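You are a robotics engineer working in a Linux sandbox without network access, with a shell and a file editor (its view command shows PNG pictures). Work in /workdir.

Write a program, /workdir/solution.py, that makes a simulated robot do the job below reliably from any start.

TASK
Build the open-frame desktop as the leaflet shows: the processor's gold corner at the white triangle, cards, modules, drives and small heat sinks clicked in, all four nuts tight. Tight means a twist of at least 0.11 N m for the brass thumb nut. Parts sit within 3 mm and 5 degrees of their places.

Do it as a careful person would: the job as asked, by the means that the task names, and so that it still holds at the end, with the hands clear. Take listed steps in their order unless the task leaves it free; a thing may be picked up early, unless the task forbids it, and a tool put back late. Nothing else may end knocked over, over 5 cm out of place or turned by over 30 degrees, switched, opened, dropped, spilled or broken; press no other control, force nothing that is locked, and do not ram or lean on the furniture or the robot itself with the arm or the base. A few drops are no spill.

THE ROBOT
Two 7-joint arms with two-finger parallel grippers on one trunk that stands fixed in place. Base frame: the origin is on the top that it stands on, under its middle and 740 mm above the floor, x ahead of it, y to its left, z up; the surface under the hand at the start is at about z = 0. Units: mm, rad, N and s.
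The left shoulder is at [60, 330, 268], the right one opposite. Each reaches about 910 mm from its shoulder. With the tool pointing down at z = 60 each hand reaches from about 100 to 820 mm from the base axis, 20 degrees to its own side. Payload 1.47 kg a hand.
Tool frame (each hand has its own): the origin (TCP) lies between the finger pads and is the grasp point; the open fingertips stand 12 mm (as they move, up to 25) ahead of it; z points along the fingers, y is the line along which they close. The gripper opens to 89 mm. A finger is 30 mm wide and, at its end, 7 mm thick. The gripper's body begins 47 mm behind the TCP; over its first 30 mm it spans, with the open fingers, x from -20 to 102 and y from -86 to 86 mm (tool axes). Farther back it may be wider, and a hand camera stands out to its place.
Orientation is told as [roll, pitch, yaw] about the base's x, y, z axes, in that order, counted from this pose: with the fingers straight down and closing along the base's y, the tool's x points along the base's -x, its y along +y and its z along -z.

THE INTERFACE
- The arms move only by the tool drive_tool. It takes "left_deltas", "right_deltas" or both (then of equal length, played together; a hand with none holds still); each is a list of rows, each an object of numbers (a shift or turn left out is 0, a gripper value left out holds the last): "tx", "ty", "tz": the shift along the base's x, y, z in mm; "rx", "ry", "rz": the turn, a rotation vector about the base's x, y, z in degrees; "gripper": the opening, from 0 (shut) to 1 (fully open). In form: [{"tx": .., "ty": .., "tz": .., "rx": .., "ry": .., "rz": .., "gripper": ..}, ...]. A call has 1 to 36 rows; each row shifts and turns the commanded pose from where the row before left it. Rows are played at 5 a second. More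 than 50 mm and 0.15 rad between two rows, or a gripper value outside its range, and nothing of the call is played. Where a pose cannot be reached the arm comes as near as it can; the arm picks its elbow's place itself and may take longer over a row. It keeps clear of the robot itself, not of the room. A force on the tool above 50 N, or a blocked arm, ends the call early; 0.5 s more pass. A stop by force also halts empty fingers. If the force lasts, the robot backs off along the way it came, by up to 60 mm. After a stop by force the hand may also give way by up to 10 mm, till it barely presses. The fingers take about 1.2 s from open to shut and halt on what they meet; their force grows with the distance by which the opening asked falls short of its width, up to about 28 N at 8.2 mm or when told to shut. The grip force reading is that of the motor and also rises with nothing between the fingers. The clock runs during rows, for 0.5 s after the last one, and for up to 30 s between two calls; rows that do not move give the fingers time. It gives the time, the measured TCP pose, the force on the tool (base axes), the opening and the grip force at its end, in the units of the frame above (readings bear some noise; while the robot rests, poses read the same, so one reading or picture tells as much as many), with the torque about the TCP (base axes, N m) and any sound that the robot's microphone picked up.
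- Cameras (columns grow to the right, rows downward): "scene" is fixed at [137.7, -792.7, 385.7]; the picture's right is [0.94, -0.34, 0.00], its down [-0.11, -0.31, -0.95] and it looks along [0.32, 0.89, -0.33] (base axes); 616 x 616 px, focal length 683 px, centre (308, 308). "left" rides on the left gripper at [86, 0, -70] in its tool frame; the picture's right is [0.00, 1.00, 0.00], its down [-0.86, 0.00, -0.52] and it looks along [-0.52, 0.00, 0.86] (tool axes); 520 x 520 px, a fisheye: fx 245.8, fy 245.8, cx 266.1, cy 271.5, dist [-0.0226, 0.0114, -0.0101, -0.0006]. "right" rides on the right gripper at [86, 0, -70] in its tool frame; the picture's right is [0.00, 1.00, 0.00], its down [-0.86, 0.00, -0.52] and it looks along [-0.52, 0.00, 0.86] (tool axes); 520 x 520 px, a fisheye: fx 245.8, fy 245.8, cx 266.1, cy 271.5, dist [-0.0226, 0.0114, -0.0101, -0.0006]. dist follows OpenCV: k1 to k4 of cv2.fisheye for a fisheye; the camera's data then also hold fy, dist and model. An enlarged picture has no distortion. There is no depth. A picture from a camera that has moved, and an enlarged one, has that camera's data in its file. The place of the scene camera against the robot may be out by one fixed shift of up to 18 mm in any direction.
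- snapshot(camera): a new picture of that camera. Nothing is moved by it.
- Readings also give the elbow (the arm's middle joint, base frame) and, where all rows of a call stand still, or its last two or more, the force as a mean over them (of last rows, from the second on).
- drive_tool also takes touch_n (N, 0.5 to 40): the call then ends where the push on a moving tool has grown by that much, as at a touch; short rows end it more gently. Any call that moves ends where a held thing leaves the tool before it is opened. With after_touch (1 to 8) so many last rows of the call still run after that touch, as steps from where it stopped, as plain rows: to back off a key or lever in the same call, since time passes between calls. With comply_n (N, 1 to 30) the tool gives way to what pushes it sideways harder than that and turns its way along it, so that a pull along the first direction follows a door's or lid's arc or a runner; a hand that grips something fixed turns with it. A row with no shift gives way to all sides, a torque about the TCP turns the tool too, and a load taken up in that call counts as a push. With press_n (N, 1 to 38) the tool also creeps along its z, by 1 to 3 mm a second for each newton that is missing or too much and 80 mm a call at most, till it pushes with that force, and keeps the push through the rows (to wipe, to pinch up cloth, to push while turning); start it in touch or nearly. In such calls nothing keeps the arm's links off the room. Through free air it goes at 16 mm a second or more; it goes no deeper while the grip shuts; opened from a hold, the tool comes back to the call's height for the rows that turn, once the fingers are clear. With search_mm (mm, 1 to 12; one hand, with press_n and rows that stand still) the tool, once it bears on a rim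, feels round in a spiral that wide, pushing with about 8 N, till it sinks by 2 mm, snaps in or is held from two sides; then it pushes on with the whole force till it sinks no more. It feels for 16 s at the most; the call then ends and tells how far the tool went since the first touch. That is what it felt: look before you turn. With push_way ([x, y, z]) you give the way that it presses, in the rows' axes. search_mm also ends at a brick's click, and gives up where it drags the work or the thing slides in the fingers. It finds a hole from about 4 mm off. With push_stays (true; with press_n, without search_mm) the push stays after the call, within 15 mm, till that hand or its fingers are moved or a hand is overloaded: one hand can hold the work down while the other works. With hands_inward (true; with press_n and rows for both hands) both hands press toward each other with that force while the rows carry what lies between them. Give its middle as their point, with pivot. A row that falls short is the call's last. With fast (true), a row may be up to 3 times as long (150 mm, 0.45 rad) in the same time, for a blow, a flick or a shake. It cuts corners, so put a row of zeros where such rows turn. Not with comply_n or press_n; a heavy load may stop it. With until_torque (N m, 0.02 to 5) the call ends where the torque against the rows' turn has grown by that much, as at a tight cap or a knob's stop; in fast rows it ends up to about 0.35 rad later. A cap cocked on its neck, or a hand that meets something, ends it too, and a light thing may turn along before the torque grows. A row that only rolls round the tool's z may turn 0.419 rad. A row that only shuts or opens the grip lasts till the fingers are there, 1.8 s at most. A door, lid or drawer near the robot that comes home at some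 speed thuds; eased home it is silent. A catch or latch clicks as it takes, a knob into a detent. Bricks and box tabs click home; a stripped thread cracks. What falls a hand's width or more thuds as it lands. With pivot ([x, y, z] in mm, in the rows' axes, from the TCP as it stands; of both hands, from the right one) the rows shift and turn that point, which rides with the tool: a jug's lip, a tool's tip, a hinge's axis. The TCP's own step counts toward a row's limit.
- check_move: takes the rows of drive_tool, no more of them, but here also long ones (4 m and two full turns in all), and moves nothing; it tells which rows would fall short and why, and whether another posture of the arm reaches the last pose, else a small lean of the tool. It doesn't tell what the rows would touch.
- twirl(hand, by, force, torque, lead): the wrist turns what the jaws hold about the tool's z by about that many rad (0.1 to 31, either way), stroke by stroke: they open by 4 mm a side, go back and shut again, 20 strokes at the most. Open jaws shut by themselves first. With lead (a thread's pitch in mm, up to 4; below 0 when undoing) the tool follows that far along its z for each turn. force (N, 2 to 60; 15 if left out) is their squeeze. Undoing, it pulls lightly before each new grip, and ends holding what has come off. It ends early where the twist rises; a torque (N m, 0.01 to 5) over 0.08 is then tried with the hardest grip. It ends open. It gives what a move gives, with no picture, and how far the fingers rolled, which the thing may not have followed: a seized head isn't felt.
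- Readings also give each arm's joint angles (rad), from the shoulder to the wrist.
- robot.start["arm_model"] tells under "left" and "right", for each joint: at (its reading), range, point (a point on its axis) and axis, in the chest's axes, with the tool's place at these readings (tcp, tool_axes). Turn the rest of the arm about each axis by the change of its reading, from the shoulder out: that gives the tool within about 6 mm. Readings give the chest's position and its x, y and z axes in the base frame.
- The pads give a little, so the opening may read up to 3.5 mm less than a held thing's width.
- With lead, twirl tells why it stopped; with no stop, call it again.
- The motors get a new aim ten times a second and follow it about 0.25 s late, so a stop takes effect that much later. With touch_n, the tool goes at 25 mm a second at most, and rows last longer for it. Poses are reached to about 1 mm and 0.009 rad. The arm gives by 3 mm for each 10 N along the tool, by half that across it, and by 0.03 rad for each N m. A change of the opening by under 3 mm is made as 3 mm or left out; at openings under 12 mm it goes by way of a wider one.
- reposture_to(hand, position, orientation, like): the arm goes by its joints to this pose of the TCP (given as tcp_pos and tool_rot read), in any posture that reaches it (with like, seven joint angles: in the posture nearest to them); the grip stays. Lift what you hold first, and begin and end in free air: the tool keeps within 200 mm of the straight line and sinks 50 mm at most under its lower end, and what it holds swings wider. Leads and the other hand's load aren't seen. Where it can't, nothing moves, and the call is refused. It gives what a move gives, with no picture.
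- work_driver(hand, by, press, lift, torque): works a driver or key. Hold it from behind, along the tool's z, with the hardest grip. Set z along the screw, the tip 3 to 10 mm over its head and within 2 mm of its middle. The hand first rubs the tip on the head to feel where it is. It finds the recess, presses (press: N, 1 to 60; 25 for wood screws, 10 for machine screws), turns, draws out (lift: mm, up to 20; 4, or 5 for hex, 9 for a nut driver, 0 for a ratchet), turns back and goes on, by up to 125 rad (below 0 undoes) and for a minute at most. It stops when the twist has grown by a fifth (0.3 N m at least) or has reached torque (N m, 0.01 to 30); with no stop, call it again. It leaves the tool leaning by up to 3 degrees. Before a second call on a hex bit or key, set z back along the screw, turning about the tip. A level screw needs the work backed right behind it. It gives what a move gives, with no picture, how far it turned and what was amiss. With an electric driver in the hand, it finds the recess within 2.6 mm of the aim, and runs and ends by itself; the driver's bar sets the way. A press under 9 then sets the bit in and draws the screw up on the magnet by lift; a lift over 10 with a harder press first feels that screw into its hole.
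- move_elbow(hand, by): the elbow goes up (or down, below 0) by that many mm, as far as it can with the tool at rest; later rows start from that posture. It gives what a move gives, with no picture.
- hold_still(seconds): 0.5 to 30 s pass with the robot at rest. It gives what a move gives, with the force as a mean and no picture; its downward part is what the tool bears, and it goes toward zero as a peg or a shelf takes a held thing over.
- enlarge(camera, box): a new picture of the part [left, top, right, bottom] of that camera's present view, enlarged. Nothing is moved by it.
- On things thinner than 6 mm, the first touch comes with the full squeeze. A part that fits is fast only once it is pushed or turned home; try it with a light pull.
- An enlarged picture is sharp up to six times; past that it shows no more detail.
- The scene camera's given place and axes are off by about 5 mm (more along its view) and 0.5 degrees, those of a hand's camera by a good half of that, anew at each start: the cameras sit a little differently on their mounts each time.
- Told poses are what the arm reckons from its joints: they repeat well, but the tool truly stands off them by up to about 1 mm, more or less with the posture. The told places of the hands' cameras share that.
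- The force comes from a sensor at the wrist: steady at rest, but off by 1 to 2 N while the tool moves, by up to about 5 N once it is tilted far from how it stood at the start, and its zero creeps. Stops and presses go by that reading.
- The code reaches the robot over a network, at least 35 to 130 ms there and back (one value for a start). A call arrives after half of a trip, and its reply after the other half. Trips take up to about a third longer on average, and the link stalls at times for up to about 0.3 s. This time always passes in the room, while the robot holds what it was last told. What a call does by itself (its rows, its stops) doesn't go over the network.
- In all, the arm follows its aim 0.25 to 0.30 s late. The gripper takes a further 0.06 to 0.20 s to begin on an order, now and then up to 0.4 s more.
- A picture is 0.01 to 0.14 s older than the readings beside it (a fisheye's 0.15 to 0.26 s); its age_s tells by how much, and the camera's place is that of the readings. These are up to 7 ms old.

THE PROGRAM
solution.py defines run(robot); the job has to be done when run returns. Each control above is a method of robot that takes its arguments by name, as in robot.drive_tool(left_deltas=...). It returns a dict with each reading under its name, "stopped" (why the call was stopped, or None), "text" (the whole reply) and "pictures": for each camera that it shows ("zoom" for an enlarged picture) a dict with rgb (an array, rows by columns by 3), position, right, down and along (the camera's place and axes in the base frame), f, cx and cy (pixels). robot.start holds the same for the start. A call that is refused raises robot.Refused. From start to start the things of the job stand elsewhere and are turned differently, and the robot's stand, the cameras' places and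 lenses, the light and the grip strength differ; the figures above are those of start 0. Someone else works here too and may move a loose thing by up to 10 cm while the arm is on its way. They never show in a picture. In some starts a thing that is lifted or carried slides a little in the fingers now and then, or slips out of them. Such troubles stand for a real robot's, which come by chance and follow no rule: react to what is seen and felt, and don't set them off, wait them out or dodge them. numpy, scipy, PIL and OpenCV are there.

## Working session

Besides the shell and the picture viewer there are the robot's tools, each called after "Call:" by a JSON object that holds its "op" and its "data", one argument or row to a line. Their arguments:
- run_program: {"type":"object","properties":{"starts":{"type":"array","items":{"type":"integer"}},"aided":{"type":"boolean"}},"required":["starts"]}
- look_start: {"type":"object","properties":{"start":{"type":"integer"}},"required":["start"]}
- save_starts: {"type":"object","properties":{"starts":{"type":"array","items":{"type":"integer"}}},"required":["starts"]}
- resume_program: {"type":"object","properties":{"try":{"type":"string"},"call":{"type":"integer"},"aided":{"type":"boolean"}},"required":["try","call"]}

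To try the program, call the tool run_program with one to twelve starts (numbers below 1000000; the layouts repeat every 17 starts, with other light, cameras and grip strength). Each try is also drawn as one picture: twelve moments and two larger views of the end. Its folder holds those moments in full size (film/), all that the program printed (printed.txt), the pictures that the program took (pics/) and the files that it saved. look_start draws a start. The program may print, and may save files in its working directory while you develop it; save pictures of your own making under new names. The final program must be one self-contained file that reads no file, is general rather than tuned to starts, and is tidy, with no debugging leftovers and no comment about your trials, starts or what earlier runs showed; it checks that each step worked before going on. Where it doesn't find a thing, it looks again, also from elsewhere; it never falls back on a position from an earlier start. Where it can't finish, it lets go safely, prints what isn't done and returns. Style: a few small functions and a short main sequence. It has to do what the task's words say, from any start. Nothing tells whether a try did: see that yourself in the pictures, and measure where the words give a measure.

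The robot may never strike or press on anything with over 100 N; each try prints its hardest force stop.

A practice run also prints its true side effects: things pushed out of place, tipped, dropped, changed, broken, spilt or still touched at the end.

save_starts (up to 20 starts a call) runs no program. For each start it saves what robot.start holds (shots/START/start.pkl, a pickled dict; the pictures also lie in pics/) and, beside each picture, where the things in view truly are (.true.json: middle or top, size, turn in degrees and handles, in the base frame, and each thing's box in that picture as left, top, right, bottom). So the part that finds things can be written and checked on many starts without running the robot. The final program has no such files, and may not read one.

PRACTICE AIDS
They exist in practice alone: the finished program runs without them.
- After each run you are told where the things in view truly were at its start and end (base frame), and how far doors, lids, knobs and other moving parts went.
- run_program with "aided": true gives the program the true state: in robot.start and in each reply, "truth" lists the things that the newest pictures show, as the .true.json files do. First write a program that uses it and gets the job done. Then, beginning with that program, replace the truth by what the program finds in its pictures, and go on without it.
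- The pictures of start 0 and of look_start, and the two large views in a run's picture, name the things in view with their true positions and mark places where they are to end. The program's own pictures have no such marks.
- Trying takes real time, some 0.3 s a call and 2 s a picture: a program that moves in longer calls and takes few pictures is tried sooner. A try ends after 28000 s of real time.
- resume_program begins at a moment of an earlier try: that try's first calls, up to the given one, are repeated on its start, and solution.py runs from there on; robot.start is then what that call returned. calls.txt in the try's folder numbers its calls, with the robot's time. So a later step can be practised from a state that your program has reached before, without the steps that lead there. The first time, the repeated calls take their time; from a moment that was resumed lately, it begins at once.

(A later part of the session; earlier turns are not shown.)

```bash
cd /workdir; cat src/e_robot.py; cat src/g_parts.py; cat ed.py; cat build.py
```

```text
POSTURES = [(0, 0), (0.6, 0), (-0.6, 0), (0, 1.5), (0, -1.5), (1.1, 0), (-1.1, 0)]  # elbow swivel, wrist twist
PARKED = np.array([0, -0.8, 0, 1.7, 0, 1.65, 0])
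NO_BOXES = Boxes.of([])


def strain(joints):
    """How awkward postures are."""
    return (np.abs(joints[..., 2]) + np.abs(joints[..., 4]) + np.abs(joints[..., 6]) / 2) / 4 + 0.15 / np.abs(joints[..., 5])


class Arm(Kinematics):
    """One arm: its readings, its hand camera and its moves."""

    def __init__(self, robot, side):
        super().__init__(robot.start, side)
        self.robot, self.side = robot, side
        self.other, self.held, self.held_gap, self.clicks = None, None, 0.0, 0
        self.read(robot.start)
        self.aim = self.place
        self.mount = np.eye(4)  # the camera's true pose in its told one
        self.tint = tint_of(robot.start["pictures"][side]["rgb"][:345])
        self.first_view = self.view_of(robot.start["pictures"][side])

    def read(self, reply):
        self.joints, self.gap = np.array(reply[self.side + "_joint angles"]), reply[self.side + "_finger_gap"]
        turn = Rotation.from_euler("xyz", reply[self.side + "_tool_rot"]).as_rotvec()
        self.place = pose(reply[self.side + "_tcp_pos"], turn) @ TOOL_DOWN
        self.force = np.array(reply[self.side + "_contact_force"])

    def call(self, control, **arguments):
        try:
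            reply = getattr(self.robot, control)(**arguments)
        except self.robot.Refused as refusal:
            raise Refusal(f"{control} was refused: {refusal}") from None
        self.read(reply)
        self.other.read(reply)
        self.clicks += "snap" in reply.get("heard", "")
        if reply["stopped"] or control == "twirl" or "press_n" in arguments:
            self.aim = self.place
        for arm in (self, self.other):
            if arm.held and arm.gap < arm.held_gap / 2:
                raise Trouble(f"the {arm.lose().name} slipped out of the fingers")
        return reply

    def lose(self):
        """Takes note that the held part now lies somewhere below the hand."""
        part, self.held = self.held, None
        part.put(raised(part.place, -part.outline()[:, 2].min()))
        part.strayed = True
        return part

    def hand(self):
        """The hand and what it holds, in the tool's axes."""
        return hand_boxes(self.gap) + (self.held.body.at(self.held.local) if self.held else NO_BOXES)

    def boxes(self, joints):
        return self.link_boxes(joints) + hand_boxes(self.gap).at(self.tool(joints))

    def room_for(self, joints, hand, scene, at_work=False):
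        """The clearance of the arm and of a hand on it from the arm itself and from the scene, which a hand at work may touch."""
        links, hand = self.link_boxes(joints), hand.at(self.tool(joints))
        return np.minimum.reduce([links[2:].clearance(scene) - 8, hand.clearance(NO_BOXES if at_work else scene),
                                  (hand + links[10:]).clearance(links[:5]), hand.clearance(links[5:10]) - 8])

    def postures(self, stops, hand, scene, margin):
        """For each of many ways, a posture at its first stop from which the tool gets to the others; and whether there is one."""
        joints, found = np.zeros((len(stops[0]), 7)), np.zeros(len(stops[0]), bool)
        for swivel, twist in POSTURES:
            left = np.flatnonzero(~found)
            for k, tools in enumerate(stops):
                if len(left) and k == 0:
                    bent, reached = self.solve(tools[left], self.guess(tools[left], swivel, twist), swivel)
                    joints[left] = bent
                elif len(left):
                    bent, reached = self.solve(tools[left], joints[left], rounds=8)
                if len(left):
                    left = left[reached][self.room_for(bent[reached], hand, scene, k > 0) >= (0 if k else margin)]
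            found[left] = True
        return joints, found

    def route(self, goal, scene):
        """Postures by way of which the arm gets to the goal without touching anything."""
        hand, ends = self.hand(), np.array([self.joints, goal])
        margin = min(20, self.room_for(ends, hand, scene).min() - 1.5)

        def free(a, b):
            steps = np.linspace(a, b, 2 + int(np.abs(b - a).max() / 0.04))
            return self.room_for(steps, hand, scene).min() >= margin

        def detours(end, spread):
            tool = self.tool(end)
            shifts = np.array([0 * Z, 50 * Z, 110 * Z, 190 * Z, -spread * tool[:3, 2]] * 3)
            shifts[5:] += RNG.normal(0, spread, (10, 3))
            vias, reached = self.solve(pose(shifts) @ tool, end, rounds=10)
            return [end] + [via for via in vias[1:][reached[1:]] if free(end, via)]

        if free(*ends):
            return [goal]
        for spread in (40, 80, 120, 160):
            pairs = itertools.product(detours(ends[0], spread), detours(ends[1], spread))
            for a, b in sorted(pairs, key=lambda vias: np.abs(np.diff([ends[0], *vias, goal], axis=0)).sum())[1:50]:
                if free(a, b):
                    return [via for via in (a, b) if np.abs(via - ends).max(1).min() > 1e-6] + [goal]
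        raise Trouble(f"there is no free way for the {self.side} arm")

    def travel(self, goal, scene):
        if np.abs(goal - self.joints).max() > 0.04:
            for joints in self.route(goal, scene):
                self.swing(joints)

    def swing(self, goal, splits=3):
        """Goes straight by the joints: in stages, where the tool would stray far or the robot refuses the whole way."""
        tools = self.tool(np.linspace(self.joints, goal, 13))
        path, chord = tools[:, :3, 3], np.linspace(*tools[[0, -1], :3, 3], 13)
        reply = None
        if not splits or np.linalg.norm(path - chord, axis=1).max() < 120 and path[:, 2].min() > chord[:, 2].min() - 35:
            turn = Rotation.from_matrix((tools[-1] @ inv(TOOL_DOWN))[:3, :3]).as_euler("xyz")
            with contextlib.suppress(Refusal) if splits else contextlib.nullcontext():
                reply = self.call("reposture_to", hand=self.side, position=path[-1].tolist(), orientation=turn.tolist(), like=goal.tolist())
        if reply is None:
            self.swing((self.joints + goal) / 2, splits - 1)
            self.swing(goal, splits - 1)
        elif reply["stopped"]:
            raise Trouble(reply["stopped"])
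        else:
            self.aim = tools[-1]

    def drive(self, rows, **options):
        return self.call("drive_tool", **{self.side + "_deltas": rows}, **options)

    def slide(self, goal, speed=150, **options):
        """Takes the tool along a straight line. Tells whether it got there."""
        step = step_between(self.aim, goal)
        count = int(np.clip(np.ceil(max(np.linalg.norm(step[:3]) * 5 / speed, np.linalg.norm(step[3:]) / 0.12)), 1, 36))
        row = dict(zip(("tx", "ty", "tz", "rx", "ry", "rz"), (np.r_[step[:3], step[3:] / DEG] / count).tolist()))
        self.aim = goal
        return not self.drive([row] * count, **options)["stopped"]

    def lower(self, depth, speed=12):
        """Lowers the hand till it touches something. Tells whether it did."""
        return not self.slide(raised(self.aim, -depth), speed, touch_n=4)

    def press(self, force):
        """Pushes straight down in small steps, till something clicks, gives way or bears the force; then eases off."""
        clicks, start, idle = self.clicks, self.place, self.force
        for _ in range(18):
            push, drift = self.force - idle, step_between(start, self.place)[:3]
            if self.clicks > clicks or push[2] > force - 1.5 or drift[2] < -3:
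                break
            step = np.r_[np.clip(0.1 * push[:2] - 0.7 * drift[:2], -1, 1), -min(2 + push[2] / 4, 4, 0.4 * (force - push[2]))]
            self.slide(pose(step) @ self.aim)
        self.slide(self.place, speed=30)

    def feel_round(self, radius):
        self.drive([{"tz": 0}] * 5, press_n=10, push_way=[0, 0, -1], search_mm=radius)

    def rock(self, point, turn):
        """Pushes down while the tool turns about a point: to one side, to the other and back."""
        rows = [dict(zip(("rx", "ry", "rz"), (way * turn / DEG / 4).tolist())) for way in np.repeat((0, 1, -1, -1, 1), 4)]
        self.drive(rows, press_n=12, push_way=[0, 0, -1], pivot=(point - self.place[:3, 3]).tolist())

    def open_to(self, gap):
        self.drive([{"gripper": float(np.clip(gap / OPEN, 0, 1))}])

    def view_of(self, picture, points=None):
        return View(picture, self.mount, self.tint, [(hand_shape(round(self.gap)), self.place)], (self, self.joints, points))

    def look_at(self, points, widest=170):
        """An enlarged picture that holds the points."""
        self.call("hold_still", seconds=0.5)
        pixels = pixels_of(self.first_view.lens, placed(inv(self.place @ CAMERA_IN_TOOL @ self.mount), points)).clip(60, 460)
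        middle, half = (pixels.max(0) + pixels.min(0)) / 2, np.clip(np.ptp(pixels, axis=0).max() / 2, 42, widest)
        box = np.r_[middle - half, middle + half].clip(20, 500)
        return self.view_of(self.robot.enlarge(camera=self.side, box=box.tolist())["pictures"]["zoom"], points)

    def viewpoint(self, target, distance, scene, unlike=(), heading=None):
        """A posture from which the camera sees the target from above, if possible from a new side."""
        count = 160
        lean, bearing = 40 * DEG * RNG.random(count), 2 * np.pi * RNG.random(count)
        sights = pose(turn=lean[:, None] * np.c_[np.cos(bearing), np.sin(bearing), np.zeros(count)])
        yaw = 2 * np.pi * RNG.random(count) if heading is None else heading + RNG.normal(0, 0.2, count)
        cameras = pose(target) @ sights @ backed(downward(np.zeros(3), yaw), distance) @ pose(turn=np.pi / 2 * Z)
        tools = cameras @ pose(turn=-16 * DEG * X) @ inv(CAMERA_IN_TOOL)
        joints, found = self.postures([tools], self.hand(), scene, 20)
        ray = Boxes.of([(0, 0, 0, 0, 60, distance - 130, 12)]).at(cameras)
        found &= np.minimum(ray.clearance(scene), ray.clearance(self.link_boxes(joints)) - 15) > 0
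        cost = 2 * lean + 0.3 * np.abs(joints - self.joints).max(1) + np.abs(joints[:, 2]) / 2
        for view in unlike:
            cost += 4 * np.maximum(0, 0.55 - np.arccos(unit(target - view.camera[:3, 3]) @ cameras[:, :3, 2].T * 0.9999))
        if not found.any():
            raise Trouble(f"the {self.side} camera has no view of {np.round(target)}")
        return joints[np.argmin(np.where(found, cost, np.inf))]
class Thing:
    """Something on the table. It may rest on, or be held by, a base that it moves with."""

    def __init__(self, name, solids, body=None):
        self.name, self.shape, self.body = name, Shape(solids), bounds(solids) if body is None else body
        self.base = self.local = self.first_place = None
        self.strayed = False  # it may have tumbled

    def put(self, place, base=None):
        self.base, self.local = base, place if base is None else inv(base.place) @ place

    @property
    def place(self):
        return self.local if self.base is None else self.base.place @ self.local

    @property
    def sight(self):
        return self.shape, self.place

    @property
    def middle(self):
        return placed(self.place, self.shape.middle)

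    def outline(self, margin=0.0):
        """The corners of a box round the thing."""
        return placed(self.place, np.array(list(itertools.product(*zip(self.shape.low - margin, self.shape.high + margin)))))


UPRIGHT = np.eye(4)
ON_EITHER_FACE = [pose(turn=side * np.pi / 2 * Y) for side in (1, -1)]
ON_A_FACE = ON_EITHER_FACE[:1]
ON_ITS_SIDE = [pose(turn=np.pi / 2 * X)]
TUMBLED = [UPRIGHT] + ON_EITHER_FACE + [pose(turn=quarters * np.pi / 2 * X) for quarters in (1, 2, 3)]
SLACK = 4.0  # how far each open finger stands off what it is to grip


@dataclass
class Grips:
    """Ways to hold a part: the tool's poses in the part's axes, the widths between the fingers, and how poor each is."""
    tools: np.ndarray
    widths: np.ndarray
    costs: np.ndarray

    def __getitem__(self, which):
        return Grips(self.tools[which], self.widths[which], self.costs[which])

    def clearance(self, place, scene, slack=SLACK, spare=0.0):
        gaps = np.zeros(len(self.widths))
        for width in np.unique(self.widths):
            same = self.widths == width
            gaps[same] = hand_boxes(width + 2 * spare, slack).at(place @ self.tools[same]).clearance(scene, 5)
        return gaps


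def grips_on(pinch, middle):
    """The tool's pose, the width and the cost of many grips on two opposite faces."""
    axis, low, high = pinch[0], np.array(pinch[1::2]), np.array(pinch[2::2])
    (closing, u, v), size, centre = np.roll(np.eye(3), -axis, 0), high - low, (low + high) / 2
    shares, overhang = np.linspace(-0.5, 0.5, 21), max(0, abs(centre - middle)[axis] - 40)
    face = (shares[:, None, None] * u + shares[:, None] * v).reshape(-1, 3) * size
    for angle, offset in itertools.product(np.arange(0, 360, 15) * DEG, np.arange(-7, 8) * (8 if size @ (u + v) > 45 else 4)):
        z = np.cos(angle) * u + np.sin(angle) * v
        x = np.cross(closing, z)
        under = face[np.abs(face @ x - offset) < 15]
        for depth in (3, 6, 8, 11, 15, 22, 30) if len(under) > 40 else ():
            tip = (under @ z).min() + depth
            touched = under[under @ z < tip]
            spread = np.sqrt(touched.var(0).sum()) + 0.1
            lever = np.linalg.norm(np.cross(centre + touched.mean(0) - middle, closing))
            cost = (8 + lever) / (6 * spread) + 2 / depth + abs(touched.mean(0) @ x - offset) / 15
            if cost < 3.6:
                for side in (1, -1):
                    origin = centre + offset * x + (tip - fingertip(size[axis])) * z
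                    yield pose_of_axes(origin, side * x, side * closing, z), size[axis], cost + overhang / 8


class Part(Thing):
    """A thing to be built in.

    seat is its place on the frame, where it fits in so many turns about the upright and goes in by depth.
    pinches are boxes whose opposite faces the fingers may grip: the axis across them, then x0, x1, y0, y1, z0, z1.
    It may be lying in those rests, or be at home: on that rack, at that place.
    """
    spins = np.eye(4)[None]  # the turns of a round part about its axis
    down, leeway = 2.5, 3.0  # how high over its seat the hand may leave it, and how far from there it may then seem to lie

    def __init__(self, name, solids, seat, turns, depth, pinches, lying=(), home=None, clicks=True):
        super().__init__(name, solids)
        self.seat, self.equals = pose(seat), (self.spins[:, None] @ turns_about(Z, turns)).reshape(-1, 4, 4)
        self.depth, self.pinches, self.lying, self.home, self.clicks = depth, pinches, list(lying), home, clicks
        self.stretch = 0.003 + 0.5 / self.shape.radius
        self.done, self.mishaps = False, collections.Counter()
        self.tried = []  # where it has been reached for in vain

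    def put(self, place, base=None):
        super().put(place, base)
        if base is None and self.home and self.is_near(self.holder, 4, 0.1):
            super().put(place, self.home[0])

    def is_near(self, place, shift, turn):
        """Tells whether the part is within a shift and a turn of a place."""
        step = step_between(place @ pose(self.shape.middle), self.place @ pose(self.shape.middle))
        return np.linalg.norm(step[:3]) < shift and np.linalg.norm(step[3:]) < turn

    def shun(self, arm, grip):
        """Makes a grip that did not work, those like it and the arm that tried it less welcome."""
        self.grips.costs += np.abs(self.grips.tools - grip.tools[0])[:, :3, :3].max((1, 2)) < 0.3
        self.mishaps[arm] += 1

    def hidden_by(self, arm):
        """Tells whether too little of the part shows between the fingers to measure it there."""
        return False

    @property
    def seats(self):
        return self.seat @ self.equals

    @property
    def entered(self):
        """The height above its seat under which the part is surely past the rim."""
        return max(1.5, self.depth / 3)

    @property
    def holder(self):
        return self.home[0].place @ pose(self.home[1])

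    @cached_property
    def rests(self):
        """The different ways up in which the part may come to lie."""
        rests = []
        for rest in TUMBLED:
            if all((turned(self.equals, rest[2, :3]) @ known[2, :3]).max() < 0.99 for known in rests):
                rests.append(rest)
        return rests

    @cached_property
    def lookalikes(self):
        """The turns about its middle after which the part fills the same room, but is not the same."""
        size, middle, turns = self.shape.high - self.shape.low, self.shape.middle, [np.eye(4)]
        for turn in pose(turn=Rotation.create_group("O").as_rotvec()):
            same = any(np.allclose(turn[:3, :3], (known @ equal)[:3, :3], atol=0.01) for known in turns for equal in self.equals)
            if np.allclose(np.abs(turned(turn, size)), size, atol=1) and not same:
                turns.append(turn)
        return [pose(middle) @ turn @ pose(-middle) for turn in turns[1:]]

    @cached_property
    def grips(self):
        found = []
        for pinch in self.pinches:
            grips = Grips(*map(np.array, zip(*grips_on(pinch, self.shape.skin[0].mean(0)))))
            grips = grips[grips.clearance(np.eye(4), self.body, spare=0.6) > 0.2]
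            is_round = self.spins[-1, pinch[0], pinch[0]] < 0.99
            found += [(spin @ grips.tools, grips.widths, grips.costs) for spin in self.spins[:6 if is_round else 1]]
        return Grips(*map(np.concatenate, zip(*found)))

    def marked(self, place, view):
        """The place, turned so that the part's mark lies on the one in the view."""
        return place


class Processor(Part):
    """The fingertips land on the socket's rim before it is down, so it drops the last bit."""
    entered, down, leeway = 4.5, 4.5, 2.2

    def marked(self, place, view):
        places = place @ turns_about(Z, 4)
        spots = view.pixels(placed(places, ring((-9.6, -9.6, 4.8), 1.8)))
        gold = likeness(view.colours(spots), GOLD).mean(1) * (placed(inv(place), view.camera[:3, 3])[2] > 20)
        return places[np.argmax(gold + [0.1, 0, 0, 0])]


class Nut(Part):
    entered, spins, width, pitch, stroke = 7.5, turns_about(Z, 12), 17.6, 0.7, 150 * DEG
    turned = 0.0  # how far it has gone onto its stud


class Coin(Part):
    """It clicks in only with its own top up, which no picture tells. In its holder it has rolled against the slot's end."""
    spins = pose(10 * Z) @ turns_about(X, 12) @ pose(-10 * Z)

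    def put(self, place, base=None):
        shift = placed(inv(self.holder) @ place, self.shape.middle) - self.shape.middle
        super().put(self.holder @ pose(shift) if base is None and np.linalg.norm(shift) < 4 else place, base)

    def hidden_by(self, arm):
        return arm.gap < 10

    @property
    def seats(self):
        return super().seats[:None if self.strayed else 2]

    @property
    def holder(self):
        return super().holder @ pose(10 * Z, 6 * DEG * X) @ pose(-10 * Z)


class Rack(Thing):
    """A rack, which is known by the coloured parts that stand in it."""

    def __init__(self, name, solids, stock):
        super().__init__(name, solids)
        stock = [solid for solids, holder in stock for solid in moved(solids, pose(holder))]
        self.stock, self.stocked = Shape(stock), Shape(solids + stock)


def slot(name, height=BOARD + 4):
    return (*SLOTS[name][1:3], height)


def across(axes, x, y, z0, z1):
    return [("xyz".index(axis), -x, x, -y, y, z0, z1) for axis in axes]


BRACKET_PINCHES = [(2, -2.7, 15.2, 76, 83, 10, 72), (1, -2.7, 15.2, 82, 83, 62, 72)]


def leaflet_steps(parts_rack, card_rack):
    """The parts, step by step as the leaflet has them."""
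    return [
        [Processor("processor", PROCESSOR, (*SOCKET, BOARD + 5), 1, 4,
                   across("xy", 15.4, 15.4, 1.2, 4.7) + across("xy", 18.6, 18.6, 0, 1.2) + across("z", 15.4, 15.4, 0, 4.7),
                   home=(parts_rack, (0, 0, 18)), clicks=False)],
        [Part("chipset heat sink", CHIPSET_SINK, slot("chipset", BOARD + 2), 4, 3, across("xyz", 17, 17, 0, 14)),
         Part("regulator heat sink", REGULATOR_SINK, slot("regulator", BOARD + 2), 2, 3, across("xyz", 28, 8, 0, 22), ON_ITS_SIDE)],
        [Part("processor cooler", COOLER, (*SOCKET, BOARD + 10), 2, 50, across("xyz", 30, 30, 0, 26), clicks=False)],
        [Part("cooler fan", FAN, (*SOCKET, BOARD + 36), 4, 24, across("xyz", 30, 30, 0, 15), clicks=False)],
        [Nut("thumb nut", NUT, (*(SOCKET + stud), BOARD + 51), 1, 9, across("x", 8.8, 8.8, 3, 11) + across("z", 7, 7, 0, 11),
             clicks=False) for stud in STUDS],
        [Part("memory stick", MEMORY, slot(name), 2, 3, [(0, -3.3, 3.3, -66, 66, 8, 36), (2, -0.7, 0.7, -66, 66, 0, 36)],
              ON_A_FACE, (card_rack, holder)) for name, holder in MEMORY_HOLDERS.items()],
        [Part("power module", POWER, slot("power"), 2, 6,
              [(0, -6.5, 6.5, -22, 22, 16, 39.5), (1, -0.8, 0.8, -26, 26, 12, 42), (1, -5, 5, -25.5, 25.5, 0, 12),
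               (2, -5, 5, -26, 26, 0, 42)], ON_A_FACE, (parts_rack, (55, 70, 8))),
         Part("flash module", FLASH, slot("flash"), 2, 3.5, across("xy", 3.1, 11.4, 8, 44) + across("z", 3.1, 10, 0, 44), ON_A_FACE, (parts_rack, (10, 75, 8))),
         Coin("coin cell", COIN, slot("coin"), 2, 6, across("x", 1.6, 7, 3, 17) + across("y", 1.6, 10, 7, 13),
              ON_A_FACE, (parts_rack, (-35, 74, 8)))],
        [Part("network card", NETWORK, slot("network"), 1, 6,
              [(0, -0.8, 0.8, -30, 60, 10, 62), (0, -0.8, 9.8, 0, 24, 24, 48), (1, 0.8, 9.8, 0, 24, 24, 48),
               (2, 0.8, 9.8, 0, 24, 24, 48), (2, -0.8, 0.8, 20, 80, 10, 62), (2, -0.8, 0.8, -15, 15, 0, 62),
               (1, -0.8, 0.8, -17, 17, 0, 10), (2, 0.8, 14, 60.5, 82, 18, 56), (1, 0.8, 14, 60.5, 83, 18, 56),
               *BRACKET_PINCHES], ON_EITHER_FACE, (card_rack, (-101.3, -11.2, 8))),
         Part("graphics card", GRAPHICS, slot("graphics"), 1, 6,
              [(0, -0.8, 14.6, -62, 70, 12, 60), (2, -0.8, 0.8, -40, 40, 0, 62), (2, 0.8, 14.6, -62, 70, 12.3, 60),
               (2, -0.8, 0.8, 44, 80, 10, 62), *BRACKET_PINCHES], ON_EITHER_FACE, (card_rack, (-54.3, -10, 8)))],
        [Part(colour + " disk drive", drive(colour), (*BAYS[colour], 18), 2, 20.5,
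              [(1, -35, 35, -5.8, 5.8, 60, 106), (0, -34.8, 34.8, -5, 5, 20, 106)], ON_ITS_SIDE, (parts_rack, holder))
         for colour, holder in DRIVE_HOLDERS.items()]]
def sub(f,a,b,n=1):
    f='/workdir/src/'+f if not f.endswith('.py') or f[1]=='_' else f
    s=open(f).read(); assert s.count(a)>=1,(f,a); open(f,'w').write(s.replace(a,b) if n==0 else s.replace(a,b,n))
def between(f,a,b,new):
    f='/workdir/src/'+f
    s=open(f).read(); i=s.index(a); j=len(s) if b is None else s.index(b,i+1); open(f,'w').write(s[:i]+new+s[j:])
import glob,sys,re
def text(f):
    s=open(f).read()
    s=re.sub(r'^#[<>].*\n','',s,flags=re.M)
    return re.sub(r'\bP\((-?[\d.]+)\)',lambda m:'%g'%(round(float(m.group(1)),1)+0),s).strip('\n')
core='\n\n\n'.join(text(f) for f in sorted(glob.glob('/workdir/src/[a-z]_*.py')))+'\n'
open('/workdir/core.py','w').write(core)
if len(sys.argv)>1:
    open('/workdir/solution.py','w').write(core+''.join('\n\n'+open(f).read() for f in sys.argv[1:] if f!='final'))
```

```bash
cd /workdir; cat src/h_bench.py src/i_find.py src/j_plan.py
```

```text
# ---------------------------------------------------------------- the bench

class Bench:
    """The two arms, the room and the things in it."""

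    def __init__(self, robot):
        self.arms = left, right = Arm(robot, "left"), Arm(robot, "right")
        left.other, right.other = right, left
        self.frame, self.leaflet = Thing("frame", FRAME, FRAME_BODY), Thing("leaflet", LEAFLET, LEAFLET_BODY)
        self.racks = (Rack("parts rack", PARTS_RACK, [(drive(colour), holder) for colour, holder in DRIVE_HOLDERS.items()]),
                      Rack("card rack", CARD_RACK, [(MEMORY, holder) for holder in MEMORY_HOLDERS.values()]))
        self.steps = leaflet_steps(*self.racks)
        self.parts = [part for step in self.steps for part in step]
        self.fan, self.frame_with_fan = self.steps[3][0], Thing("frame", FRAME + FAN_ON_STUDS)
        self.first_views = []
        self.set_walls(680, table_edge([left.first_view], 1, 420) - 8)
        self.unknown = Boxes.of([(150, 900, -900, 900, 0, 115), (500, 900, -300, 500, 0, 270), (-200, 150, -900, 900, 0, 60)])

    def set_walls(self, back, left):
        self.back, self.left = back, left
        self.room = Boxes.of(TRUNK + [(-400, 1000, -900, 900, -200, 0), (back, 1000, -900, 900, 0, 1200),
                                      (-400, 1000, left, 1000, 0, 1200), (-400, 130, left - 25, left, 260, 1200)])
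        self.walls = Shape([box("grey", back, 1200, -1200, 1200, -1, 800), box("grey", -1200, 1200, left, 1200, -1, 800),
                            box("grey", -1200, -40, -1200, 1200, -1, 0), rod("grey", 0, 0, 52, 0, 150)]
                           + [rod("white", *arm.foot[:2], 66, 0, 150) for arm in self.arms]), np.eye(4)

    def found(self, *without):
        things = self.frame, self.leaflet, *self.racks, *self.parts
        return [thing for thing in things if thing.local is not None and thing not in without]

    def sights(self, *without):
        return [thing.sight for thing in self.found(*without)]

    def bodies(self, *without):
        return sum((thing.body.at(thing.place) for thing in self.found(*without)), self.room)

    def scene(self, arm, *without, parked=False):
        """All that the arm must keep clear of, with the other arm where it is or parked."""
        return self.bodies(arm.held, *without) + self.unknown + arm.other.boxes(PARKED if parked else arm.other.joints)

    def park(self, arm):
        arm.travel(PARKED, self.scene(arm))

    def make_way(self, arm):
        """Parks the other arm, and before that this one if it stands in the other's way."""
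        try:
            self.park(arm.other)
        except Trouble:
            self.park(arm)
            self.park(arm.other)

    def go(self, arm, joints):
        """Takes an arm to a posture, with the other one out of the way."""
        self.make_way(arm)
        arm.travel(joints, self.scene(arm))

    def look(self, points, distance, unlike=(), heading=None, arms=None):
        """A view of the points, by the nearest arm that can get one, with an empty hand if possible."""
        target = points.mean(0)
        for arm in arms or sorted(self.arms, key=lambda arm: (bool(arm.held), np.linalg.norm(arm.foot - target))):
            with contextlib.suppress(Trouble):
                self.go(arm, arm.viewpoint(target, distance, self.scene(arm, parked=True), unlike, heading))
                return arm.look_at(points)
        raise Trouble(f"no camera gets a view of {np.round(target)}")

    def look_again(self, view):
        arm, joints, points = view.station
        self.go(arm, joints)
        if arm.gap < OPEN - 3:
            arm.open_to(OPEN)
        return arm.look_at(points)
# ---------------------------------------------------------------- finding things

WHOLE_TABLE = np.array([330, 110]), 600
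SURE = 0.24  # the quality of a fit from which on a thing counts as seen


def sweep(bench):
    """Views of the whole table."""
    views = []
    for y, x in itertools.product(np.linspace(bench.left - 110, -330, 5), (130, 320, 510)):
        with contextlib.suppress(Trouble):
            views.append(bench.look(ring((x, y, 0), 175), 400))
    return views


def follow(bench, thing, views):
    """Takes note of where the frame or a rack now stands."""
    def fitted(guess, spread):
        return fit(thing.shape, guess, showing(views, thing.middle), np.array(spread), bench.sights(thing), finest=0.35)

    thing.put(refit(fitted, thing.place, [1.5, 1.5, 0.2, 0.002, 0.002, 0.008], [20, 20, 0.2, 0.002, 0.002, 0.12])[0])


def resweep(bench, part):
    """The first views of the whole table once more, marked with where the part may have come to."""
    views = []
    for old in bench.first_views:
        with contextlib.suppress(Trouble):
            view = bench.look_again(old)
            explained = view.covered([(other.shape, place) for other in bench.parts if other.done for place in (other.place, other.first_place)])
            view.novelty = np.maximum(view.changes_since(old) * (1 - 0.7 * explained), view.covered([(part.shape, part.first_place)]))
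            views.append(view)
    if not views:
        raise Trouble("the cameras cannot get over the table")
    for thing in (bench.frame, *bench.racks):
        follow(bench, thing, views)
    return views


def views_round(bench, thing, count):
    """Close views of a thing, each from another side."""
    views = []
    for _ in range(count):
        views.append(bench.look(thing.outline(14), max(260, 190 + thing.shape.radius), views))
    return views


def find_leaflet(bench, views):
    """Tries the leaflet all along the back of the table. Gives the share of its white rim that then shows against the blue."""
    def rim(outward):
        ends = [(0, side * (212 + outward), height) for side in (1, -1) for height in np.linspace(8, 120, 10)]
        return placed(LEAFLET_SLOPE, np.array(ends + [(0, y, -outward) for y in np.linspace(-200, 200, 16)]))

    def evidence(view, places):
        inner, outer = (view.colours(view.pixels(placed(places, rim(outward)))) for outward in (-3, 5))
        bluer = np.clip((tones(outer) - tones(inner)) @ [-5, 5, 0], 0, 1)
        return view.shows(placed(places, rim(5))) * bluer * (likeness(outer, 0) * likeness(inner, WHITE)) ** 0.1

    spots, finds = np.array(list(itertools.product(range(380, 700, 4), range(-200, 500, 5), [0]))), []
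    for yaw in np.arange(-6, 7, 2) * DEG:
        places = pose(spots, yaw * Z)
        shares = np.max([evidence(view, places) for view in views], 0).mean(1)
        finds.append((places[shares.argmax()], shares.max()))
    place, share = best_of(finds)
    bench.leaflet.put(fit(bench.leaflet.shape, place, views[:2], np.array([3, 3, 0.2, 0.002, 0.002, 0.02]), finest=0.35)[0])
    return share


def search_rack(bench, rack, views, around, radius):
    """Finds the parts that a rack is known by, and tries it both ways round under them."""
    known, middle = bench.sights(rack, *bench.parts) + [bench.walls], rack.stock.middle
    stocks = Hunt(rack.stock, views, around, radius + 60, known).finds([UPRIGHT], floors=(8, 8))[:3]
    guesses = [levelled(place @ pose(middle, turn * Z) @ pose(-middle), 0) for place, _ in stocks for turn in (0, np.pi)]
    spread = np.array([3, 3, 0.05, 3e-4, 3e-4, 0.04])
    return best_of(fit(rack.stocked, guess, showing(views, placed(guess, middle)), spread, known, finest=0.35) for guess in guesses)


def search(bench, thing, views, around, radius, marked=()):
    """The most likely place of a thing near around, and its quality."""
    if isinstance(thing, Rack):
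        return search_rack(bench, thing, views, around, radius)
    if not isinstance(thing, Part):
        return best_of(Hunt(thing.shape, views, around, radius).finds([UPRIGHT])[0] for _ in range(2))
    if thing.strayed:
        return search_strayed(bench, thing, views, around, radius, marked)
    return search_part(bench, thing, views, around, radius)


def search_part(bench, part, views, around, radius):
    """Tries the places where a part should be, and then the ways in which it may stand or lie near around."""
    solid, finds = bench.bodies(part, *bench.parts), []
    hunt = Hunt(part.shape, views, around, radius, bench.sights(part, *bench.racks) + [bench.walls], [rack.sight for rack in bench.racks],
                credit=lambda places: np.clip(1.8 + part.body.at(places).clearance(solid, 0) / 5, 0.2, 1))

    def tried(place, spread):
        return fit(part.shape, place, showing(views, placed(place, part.shape.middle)), np.array(spread), hunt.others)

    if part.local is not None and radius < 50:
        finds.append(tried(part.place, [2, 2, 1, 0.03, 0.03, 0.04]))
    if part.home and np.linalg.norm(part.holder[:2, 3] - around[:2]) < 1.5 * radius:
        finds.append(refit(tried, part.holder, [1.2, 1.2, 0.4, 0.005, 0.005, 0.01], [1.2, 1.2, 0.4, 0.08, 0.08, 0.02]))
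        if finds[-1][1] > SURE:
            return finds[-1]
    on_rack = part.home is not None
    finds.append(hunt.finds([UPRIGHT], [0.15 * on_rack], (0, 9 * on_rack), np.pi if on_rack else np.pi / len(part.seats))[0])
    finds += [hunt.finds([rest], [0.3 * on_rack], (0, 9 * on_rack))[0] for rest in part.lying]
    return best_of(finds)


def search_strayed(bench, part, views, around, radius, marked=()):
    """Looks for a part that has fallen, in any position and on top of anything, where the marked views allow it."""
    def credit(places):
        letdowns = sum(np.linalg.norm((placed(places, part.shape.middle) - tried)[..., :2], axis=-1) < 20 for tried in part.tried)
        fresh = np.clip(freshness(part.shape, places, marked) / 0.5, 0.15, 1) if marked else 1
        return fresh * 0.65 ** (letdowns * (radius > 50))

    def favoured(place, spread):
        place, quality = hunt.fitted(place, spread)
        return place, 1.15 * quality

    under = bench.sights(part)
    relief = relief_of(under, around, radius + 2 * part.shape.radius)
    hunt = Hunt(part.shape, views, around, radius, [bench.walls], under, relief, credit)
    finds = hunt.finds(part.rests, (0.3, 1.6), (-min(part.shape.radius / 3, 20), 6))
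    if part.local is not None:
        finds.append(hunt.fitted(part.place, [5, 5, 5, 0.1, 0.1, 0.1]))
    for place, height in [(raised(bench.frame.place @ part.seat, 2), 2)] + ([(part.holder, 0.4)] if part.home else []):
        if np.linalg.norm(placed(place, part.shape.middle)[:2] - around[:2]) < 1.5 * radius:
            finds.append(favoured(place, [1, 1, height, 0.02, 0.02, 0.01]))
    best = best_of(finds)[0]
    finds += [hunt.fitted(best @ turn, [2, 2, 2, 0.04, 0.04, 0.04]) for turn in part.lookalikes]
    return best_of(finds + [favoured(settled(part.shape, best_of(finds)[0], relief), [1.5, 1.5, 0.4, 0.015, 0.015, 0.04])])


def locate(bench, thing):
    """Finds a thing from close by: where it was last seen, else anywhere on the table, or where that has changed."""
    best = (thing.place, 0.0), []
    for attempt, where in enumerate(("changed", "changed", "anywhere") if thing.strayed else ("there", "there", "anywhere", "changed")):
        with contextlib.suppress(Trouble):
            marked = resweep(bench, thing) if where == "changed" and isinstance(thing, Part) else []
            thing.strayed |= bool(marked)
            if where != "there":
                thing.put(search(bench, thing, marked or sweep(bench), *WHOLE_TABLE, marked)[0])
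            views = views_round(bench, thing, 2 + thing.strayed)
            best = max(best, (search(bench, thing, views, thing.middle, 22, marked), views), key=lambda found: found[0][1])
        (place, quality), views = best
        if quality > SURE - 0.025 * attempt:
            thing.put(place)
            thing.first_place = thing.first_place if thing.strayed else place
            return views
    thing.put(place)
    raise Trouble(f"the {thing.name} was not found")


def calibrate(bench, arm):
    """Finds how the arm's camera sits on its mount, from views of the frame with the hand turned four ways."""
    frame = bench.frame
    middle = placed(frame.place, np.array([-45.0, 0, BOARD]))
    bearing = np.arctan2(*(middle - arm.foot)[1::-1])
    views = []
    for heading in (50, 135, 225, 310):
        with contextlib.suppress(Trouble):
            views.append(bench.look(ring(middle, 135), 280, heading=bearing + heading * DEG, arms=[arm]))
    if len(views) < 2:
        return 0.0
    place, quality = fit(frame.shape, frame.place, views, np.array([5, 5, 0.5, 0.002, 0.002, 0.02]),
                         mount_spread=np.array([3, 3, 3, 0.005, 0.005, 0.005]))
    if quality > 0.2:
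        frame.put(place)
    else:
        arm.mount[:] = np.eye(4)
    return quality


def find_parts(bench, views):
    """Finds the parts, big ones first. Doubtful ones are looked for again among the rest."""
    doubtful = {part: (None, -1) for part in sorted(bench.parts, key=lambda part: -part.shape.radius)}
    for needed in (0.32, 0.3, 0.25, -1):
        for part in list(doubtful):
            found = (search_strayed if needed < 0 else search_part)(bench, part, views, *WHOLE_TABLE)
            doubtful[part] = best_of([doubtful[part], found])
            if doubtful[part][1] > needed:
                part.first_place = doubtful.pop(part)[0]
                part.put(part.first_place)


def survey(bench):
    """Calibrates the cameras, and finds the walls and every thing."""
    views = [arm.first_view for arm in bench.arms]
    bench.frame.put(search(bench, bench.frame, views, np.array([330, 130]), 200)[0])
    for arm in bench.arms:
        if calibrate(bench, arm) < 0.2:
            locate(bench, bench.frame)
            calibrate(bench, arm)
    share = find_leaflet(bench, views)
    bench.unknown = bench.unknown[[0, 2]]
    bench.first_views = sweep(bench)
    if share < 0.55:
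        find_leaflet(bench, views + bench.first_views)
    views = list(bench.first_views)
    bench.set_walls(table_edge(views, 0, bench.leaflet.place[0, 3] + 120), table_edge(views, 1, bench.left - 40) + 6)
    for rack in bench.racks:
        rack.put(search(bench, rack, views, *WHOLE_TABLE)[0])
        views += locate(bench, rack)
    find_parts(bench, views)
    back, right = bench.back, bench.racks[0].outline()[:, 1].min()  # beyond the racks stand things that are no part of the job
    bench.unknown = Boxes.of([(back - 260, back, -900, right - 8, 0, 60), (back - 145, back, -900, right - 130, 0, 260)])
# ---------------------------------------------------------------- choosing grips

APPROACH = 65.0  # how far short of a grip the hand stops to look
LIFT = 60.0
HOVER = 40.0  # how far above its seat's mouth a part stops
HANDOVER = 3.0  # the cost of passing a part to the other hand


def kinds_of(tools, costs):
    """The usable grips from the cheapest on, the cheapest one of each way of turning the hand, and each grip's way."""
    order = np.argsort(costs)[:np.isfinite(costs).sum()]
    _, firsts, kinds = np.unique(tools[order, :3, :3].round(2) + 0, axis=0, return_index=True, return_inverse=True)
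    return order, order[firsts], kinds.ravel()


def usable(bench, arm, part, grips, place, stops_of, most_lean):
    """The cost of each grip with the part at a place, infinite where the arm cannot use it, and the postures to arrive in."""
    scene, tools = bench.scene(arm, part, parked=True), place @ grips.tools
    lean = np.arccos(np.clip(-tools[:, 2, 2], -1, 1))
    upright, gaps, joints = (lean < most_lean) & np.isfinite(grips.costs), np.zeros(len(tools)), np.zeros((len(tools), 7))
    gaps[upright] = grips[upright].clearance(place, scene + arm.links[:2])
    costs = np.where(gaps > 0.8, grips.costs + 1.5 / np.maximum(gaps, 0.8) + 3 * (lean / most_lean) ** 1.5, np.inf)
    order, firsts, kinds = kinds_of(tools, costs)
    if len(order):
        postures, found = arm.postures(stops_of(tools[firsts]), hand_boxes(30), scene, 5)
        costs[order] += np.where(found, strain(postures) + part.mishaps[arm] / 2, np.inf)[kinds]
        joints[order] = postures[kinds]
    return Grips(grips.tools, grips.widths, costs), joints


def at_pick(bench, arm, part, grips):
    return usable(bench, arm, part, grips, part.place, lambda tools: [backed(tools, APPROACH), tools, raised(tools, LIFT)], 80 * DEG)


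def at_seat(bench, arm, part, grips):
    """The cost of setting the part in with each grip, the best of its seats for that, and the postures to arrive in."""
    def stops(tools):
        return [raised(tools, part.depth + HOVER), tools, backed(tools, APPROACH)]

    options = [usable(bench, arm, part, grips, bench.frame.place @ seat, stops, 50 * DEG) for seat in part.seats]
    costs, joints = np.array([option.costs for option, _ in options]), np.array([joints for _, joints in options])
    costs += np.linalg.norm(placed(inv(part.seat) @ part.seats[:, None] @ grips.tools, 15 * Z)[..., :2], axis=-1) / 30
    best = costs.argmin(0)
    return costs.min(0), part.seats[best], joints[best, np.arange(len(best))]


def handed_on(part, grips):
    """The part's grips with the cost of taking it over from one of the given grips, and from which."""
    firsts = kinds_of(grips.tools, grips.costs)[1]
    givers = firsts[np.argsort(grips.costs[firsts] + RNG.random(len(firsts)))[:30]]
    costs = np.full((len(givers), len(part.grips.costs)), np.inf)
    for row, giver in zip(costs, givers):
        apart = part.grips.tools[:, :3, 2] @ grips.tools[giver, :3, 2] < 0.3
        gaps = part.grips[apart].clearance(np.eye(4), hand_boxes(grips.widths[giver], SLACK).at(grips.tools[giver]))
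        row[apart] = np.where(gaps > 2, grips.costs[giver] + HANDOVER + 4 / np.maximum(gaps, 2), np.inf)
    return Grips(part.grips.tools, part.grips.widths, part.grips.costs + costs.min(0)), givers[costs.argmin(0)]


def choose(bench, part, options):
    """From pairs of an arm and its possible grips: the best arm, and the grips by which the part goes from hand to hand."""
    best, least = None, np.inf
    stages = [(arm, [grips], []) for arm, grips in options]
    for first, layers, links in stages:
        if np.isfinite(layers[-1].costs).any():
            costs = at_seat(bench, first.other if len(links) % 2 else first, part, layers[-1])[0]
            if costs.min() < least:
                chain = [np.argmin(costs + 0.1 * RNG.random(len(costs)))]
                for link in links[::-1]:
                    chain.insert(0, link[chain[0]])
                best, least = (first, [layer[[k]] for layer, k in zip(layers, chain)]), costs.min()
            if len(links) < 2 and layers[-1].costs.min() + HANDOVER + 2 < least:
                takers, link = handed_on(part, layers[-1])
                stages.append((first, layers + [takers], links + [link]))
    if best is None:
        raise Trouble(f"no grip gets the {part.name} into its place")
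    return best


def hemmed_in(arm, joints, other_joints):
    """For pairs of postures, whether the other arm stands in this one's straight way to where it parks."""
    steps = joints + np.linspace(0.2, 1, 10)[:, None, None] ** 2 * (PARKED - joints)
    return arm.boxes(steps).clearance(arm.other.boxes(other_joints)).min(0) < 15


def meeting(bench, giver, part, grip):
    """Postures of both arms in which the giver shows the part, and the other hand stands ready for the grip."""
    taker, count = giver.other, 3000
    places = pose(RNG.uniform((220, -150, 130), (450, 200, 320), (count, 3)), Rotation.random(count, RNG).as_rotvec())
    gives, takes = places @ inv(part.local), places @ grip.tools[0]
    natural = sum(tools[:, :3, 2] @ unit(np.array([100, -arm.foot[1], -400])) for arm, tools in ((giver, gives), (taker, takes)))
    chosen = np.argsort(-natural)[:120]
    gives, takes, scene = gives[chosen], takes[chosen], bench.scene(giver, parked=True)
    give_joints, given = giver.postures([gives, backed(gives, APPROACH)], giver.hand(), scene, 20)
    take_joints, taken = taker.postures([backed(takes, APPROACH), takes], hand_boxes(grip.widths[0], SLACK),
                                        bench.scene(taker, part, parked=True), 20)
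    closed = taker.solve(takes, take_joints, rounds=8)[0]
    room = np.minimum(giver.boxes(give_joints).clearance(taker.link_boxes(closed)),
                      giver.link_boxes(give_joints).clearance(taker.boxes(closed)))
    fitting = np.flatnonzero(given & taken & (room > 15))
    if not len(fitting):
        raise Trouble(f"the hands cannot meet at the {part.name}")
    give_joints, take_joints, closed = give_joints[fitting], take_joints[fitting], closed[fitting]
    opened = giver.solve(backed(gives[fitting], APPROACH), give_joints, rounds=8)[0]
    costs = strain(give_joints) + strain(take_joints) + places[chosen[fitting], 2, 3] / 200
    costs += 2 * hemmed_in(giver, opened, closed) + hemmed_in(taker, take_joints, give_joints)
    return give_joints[costs.argmin()], take_joints[costs.argmin()]
```

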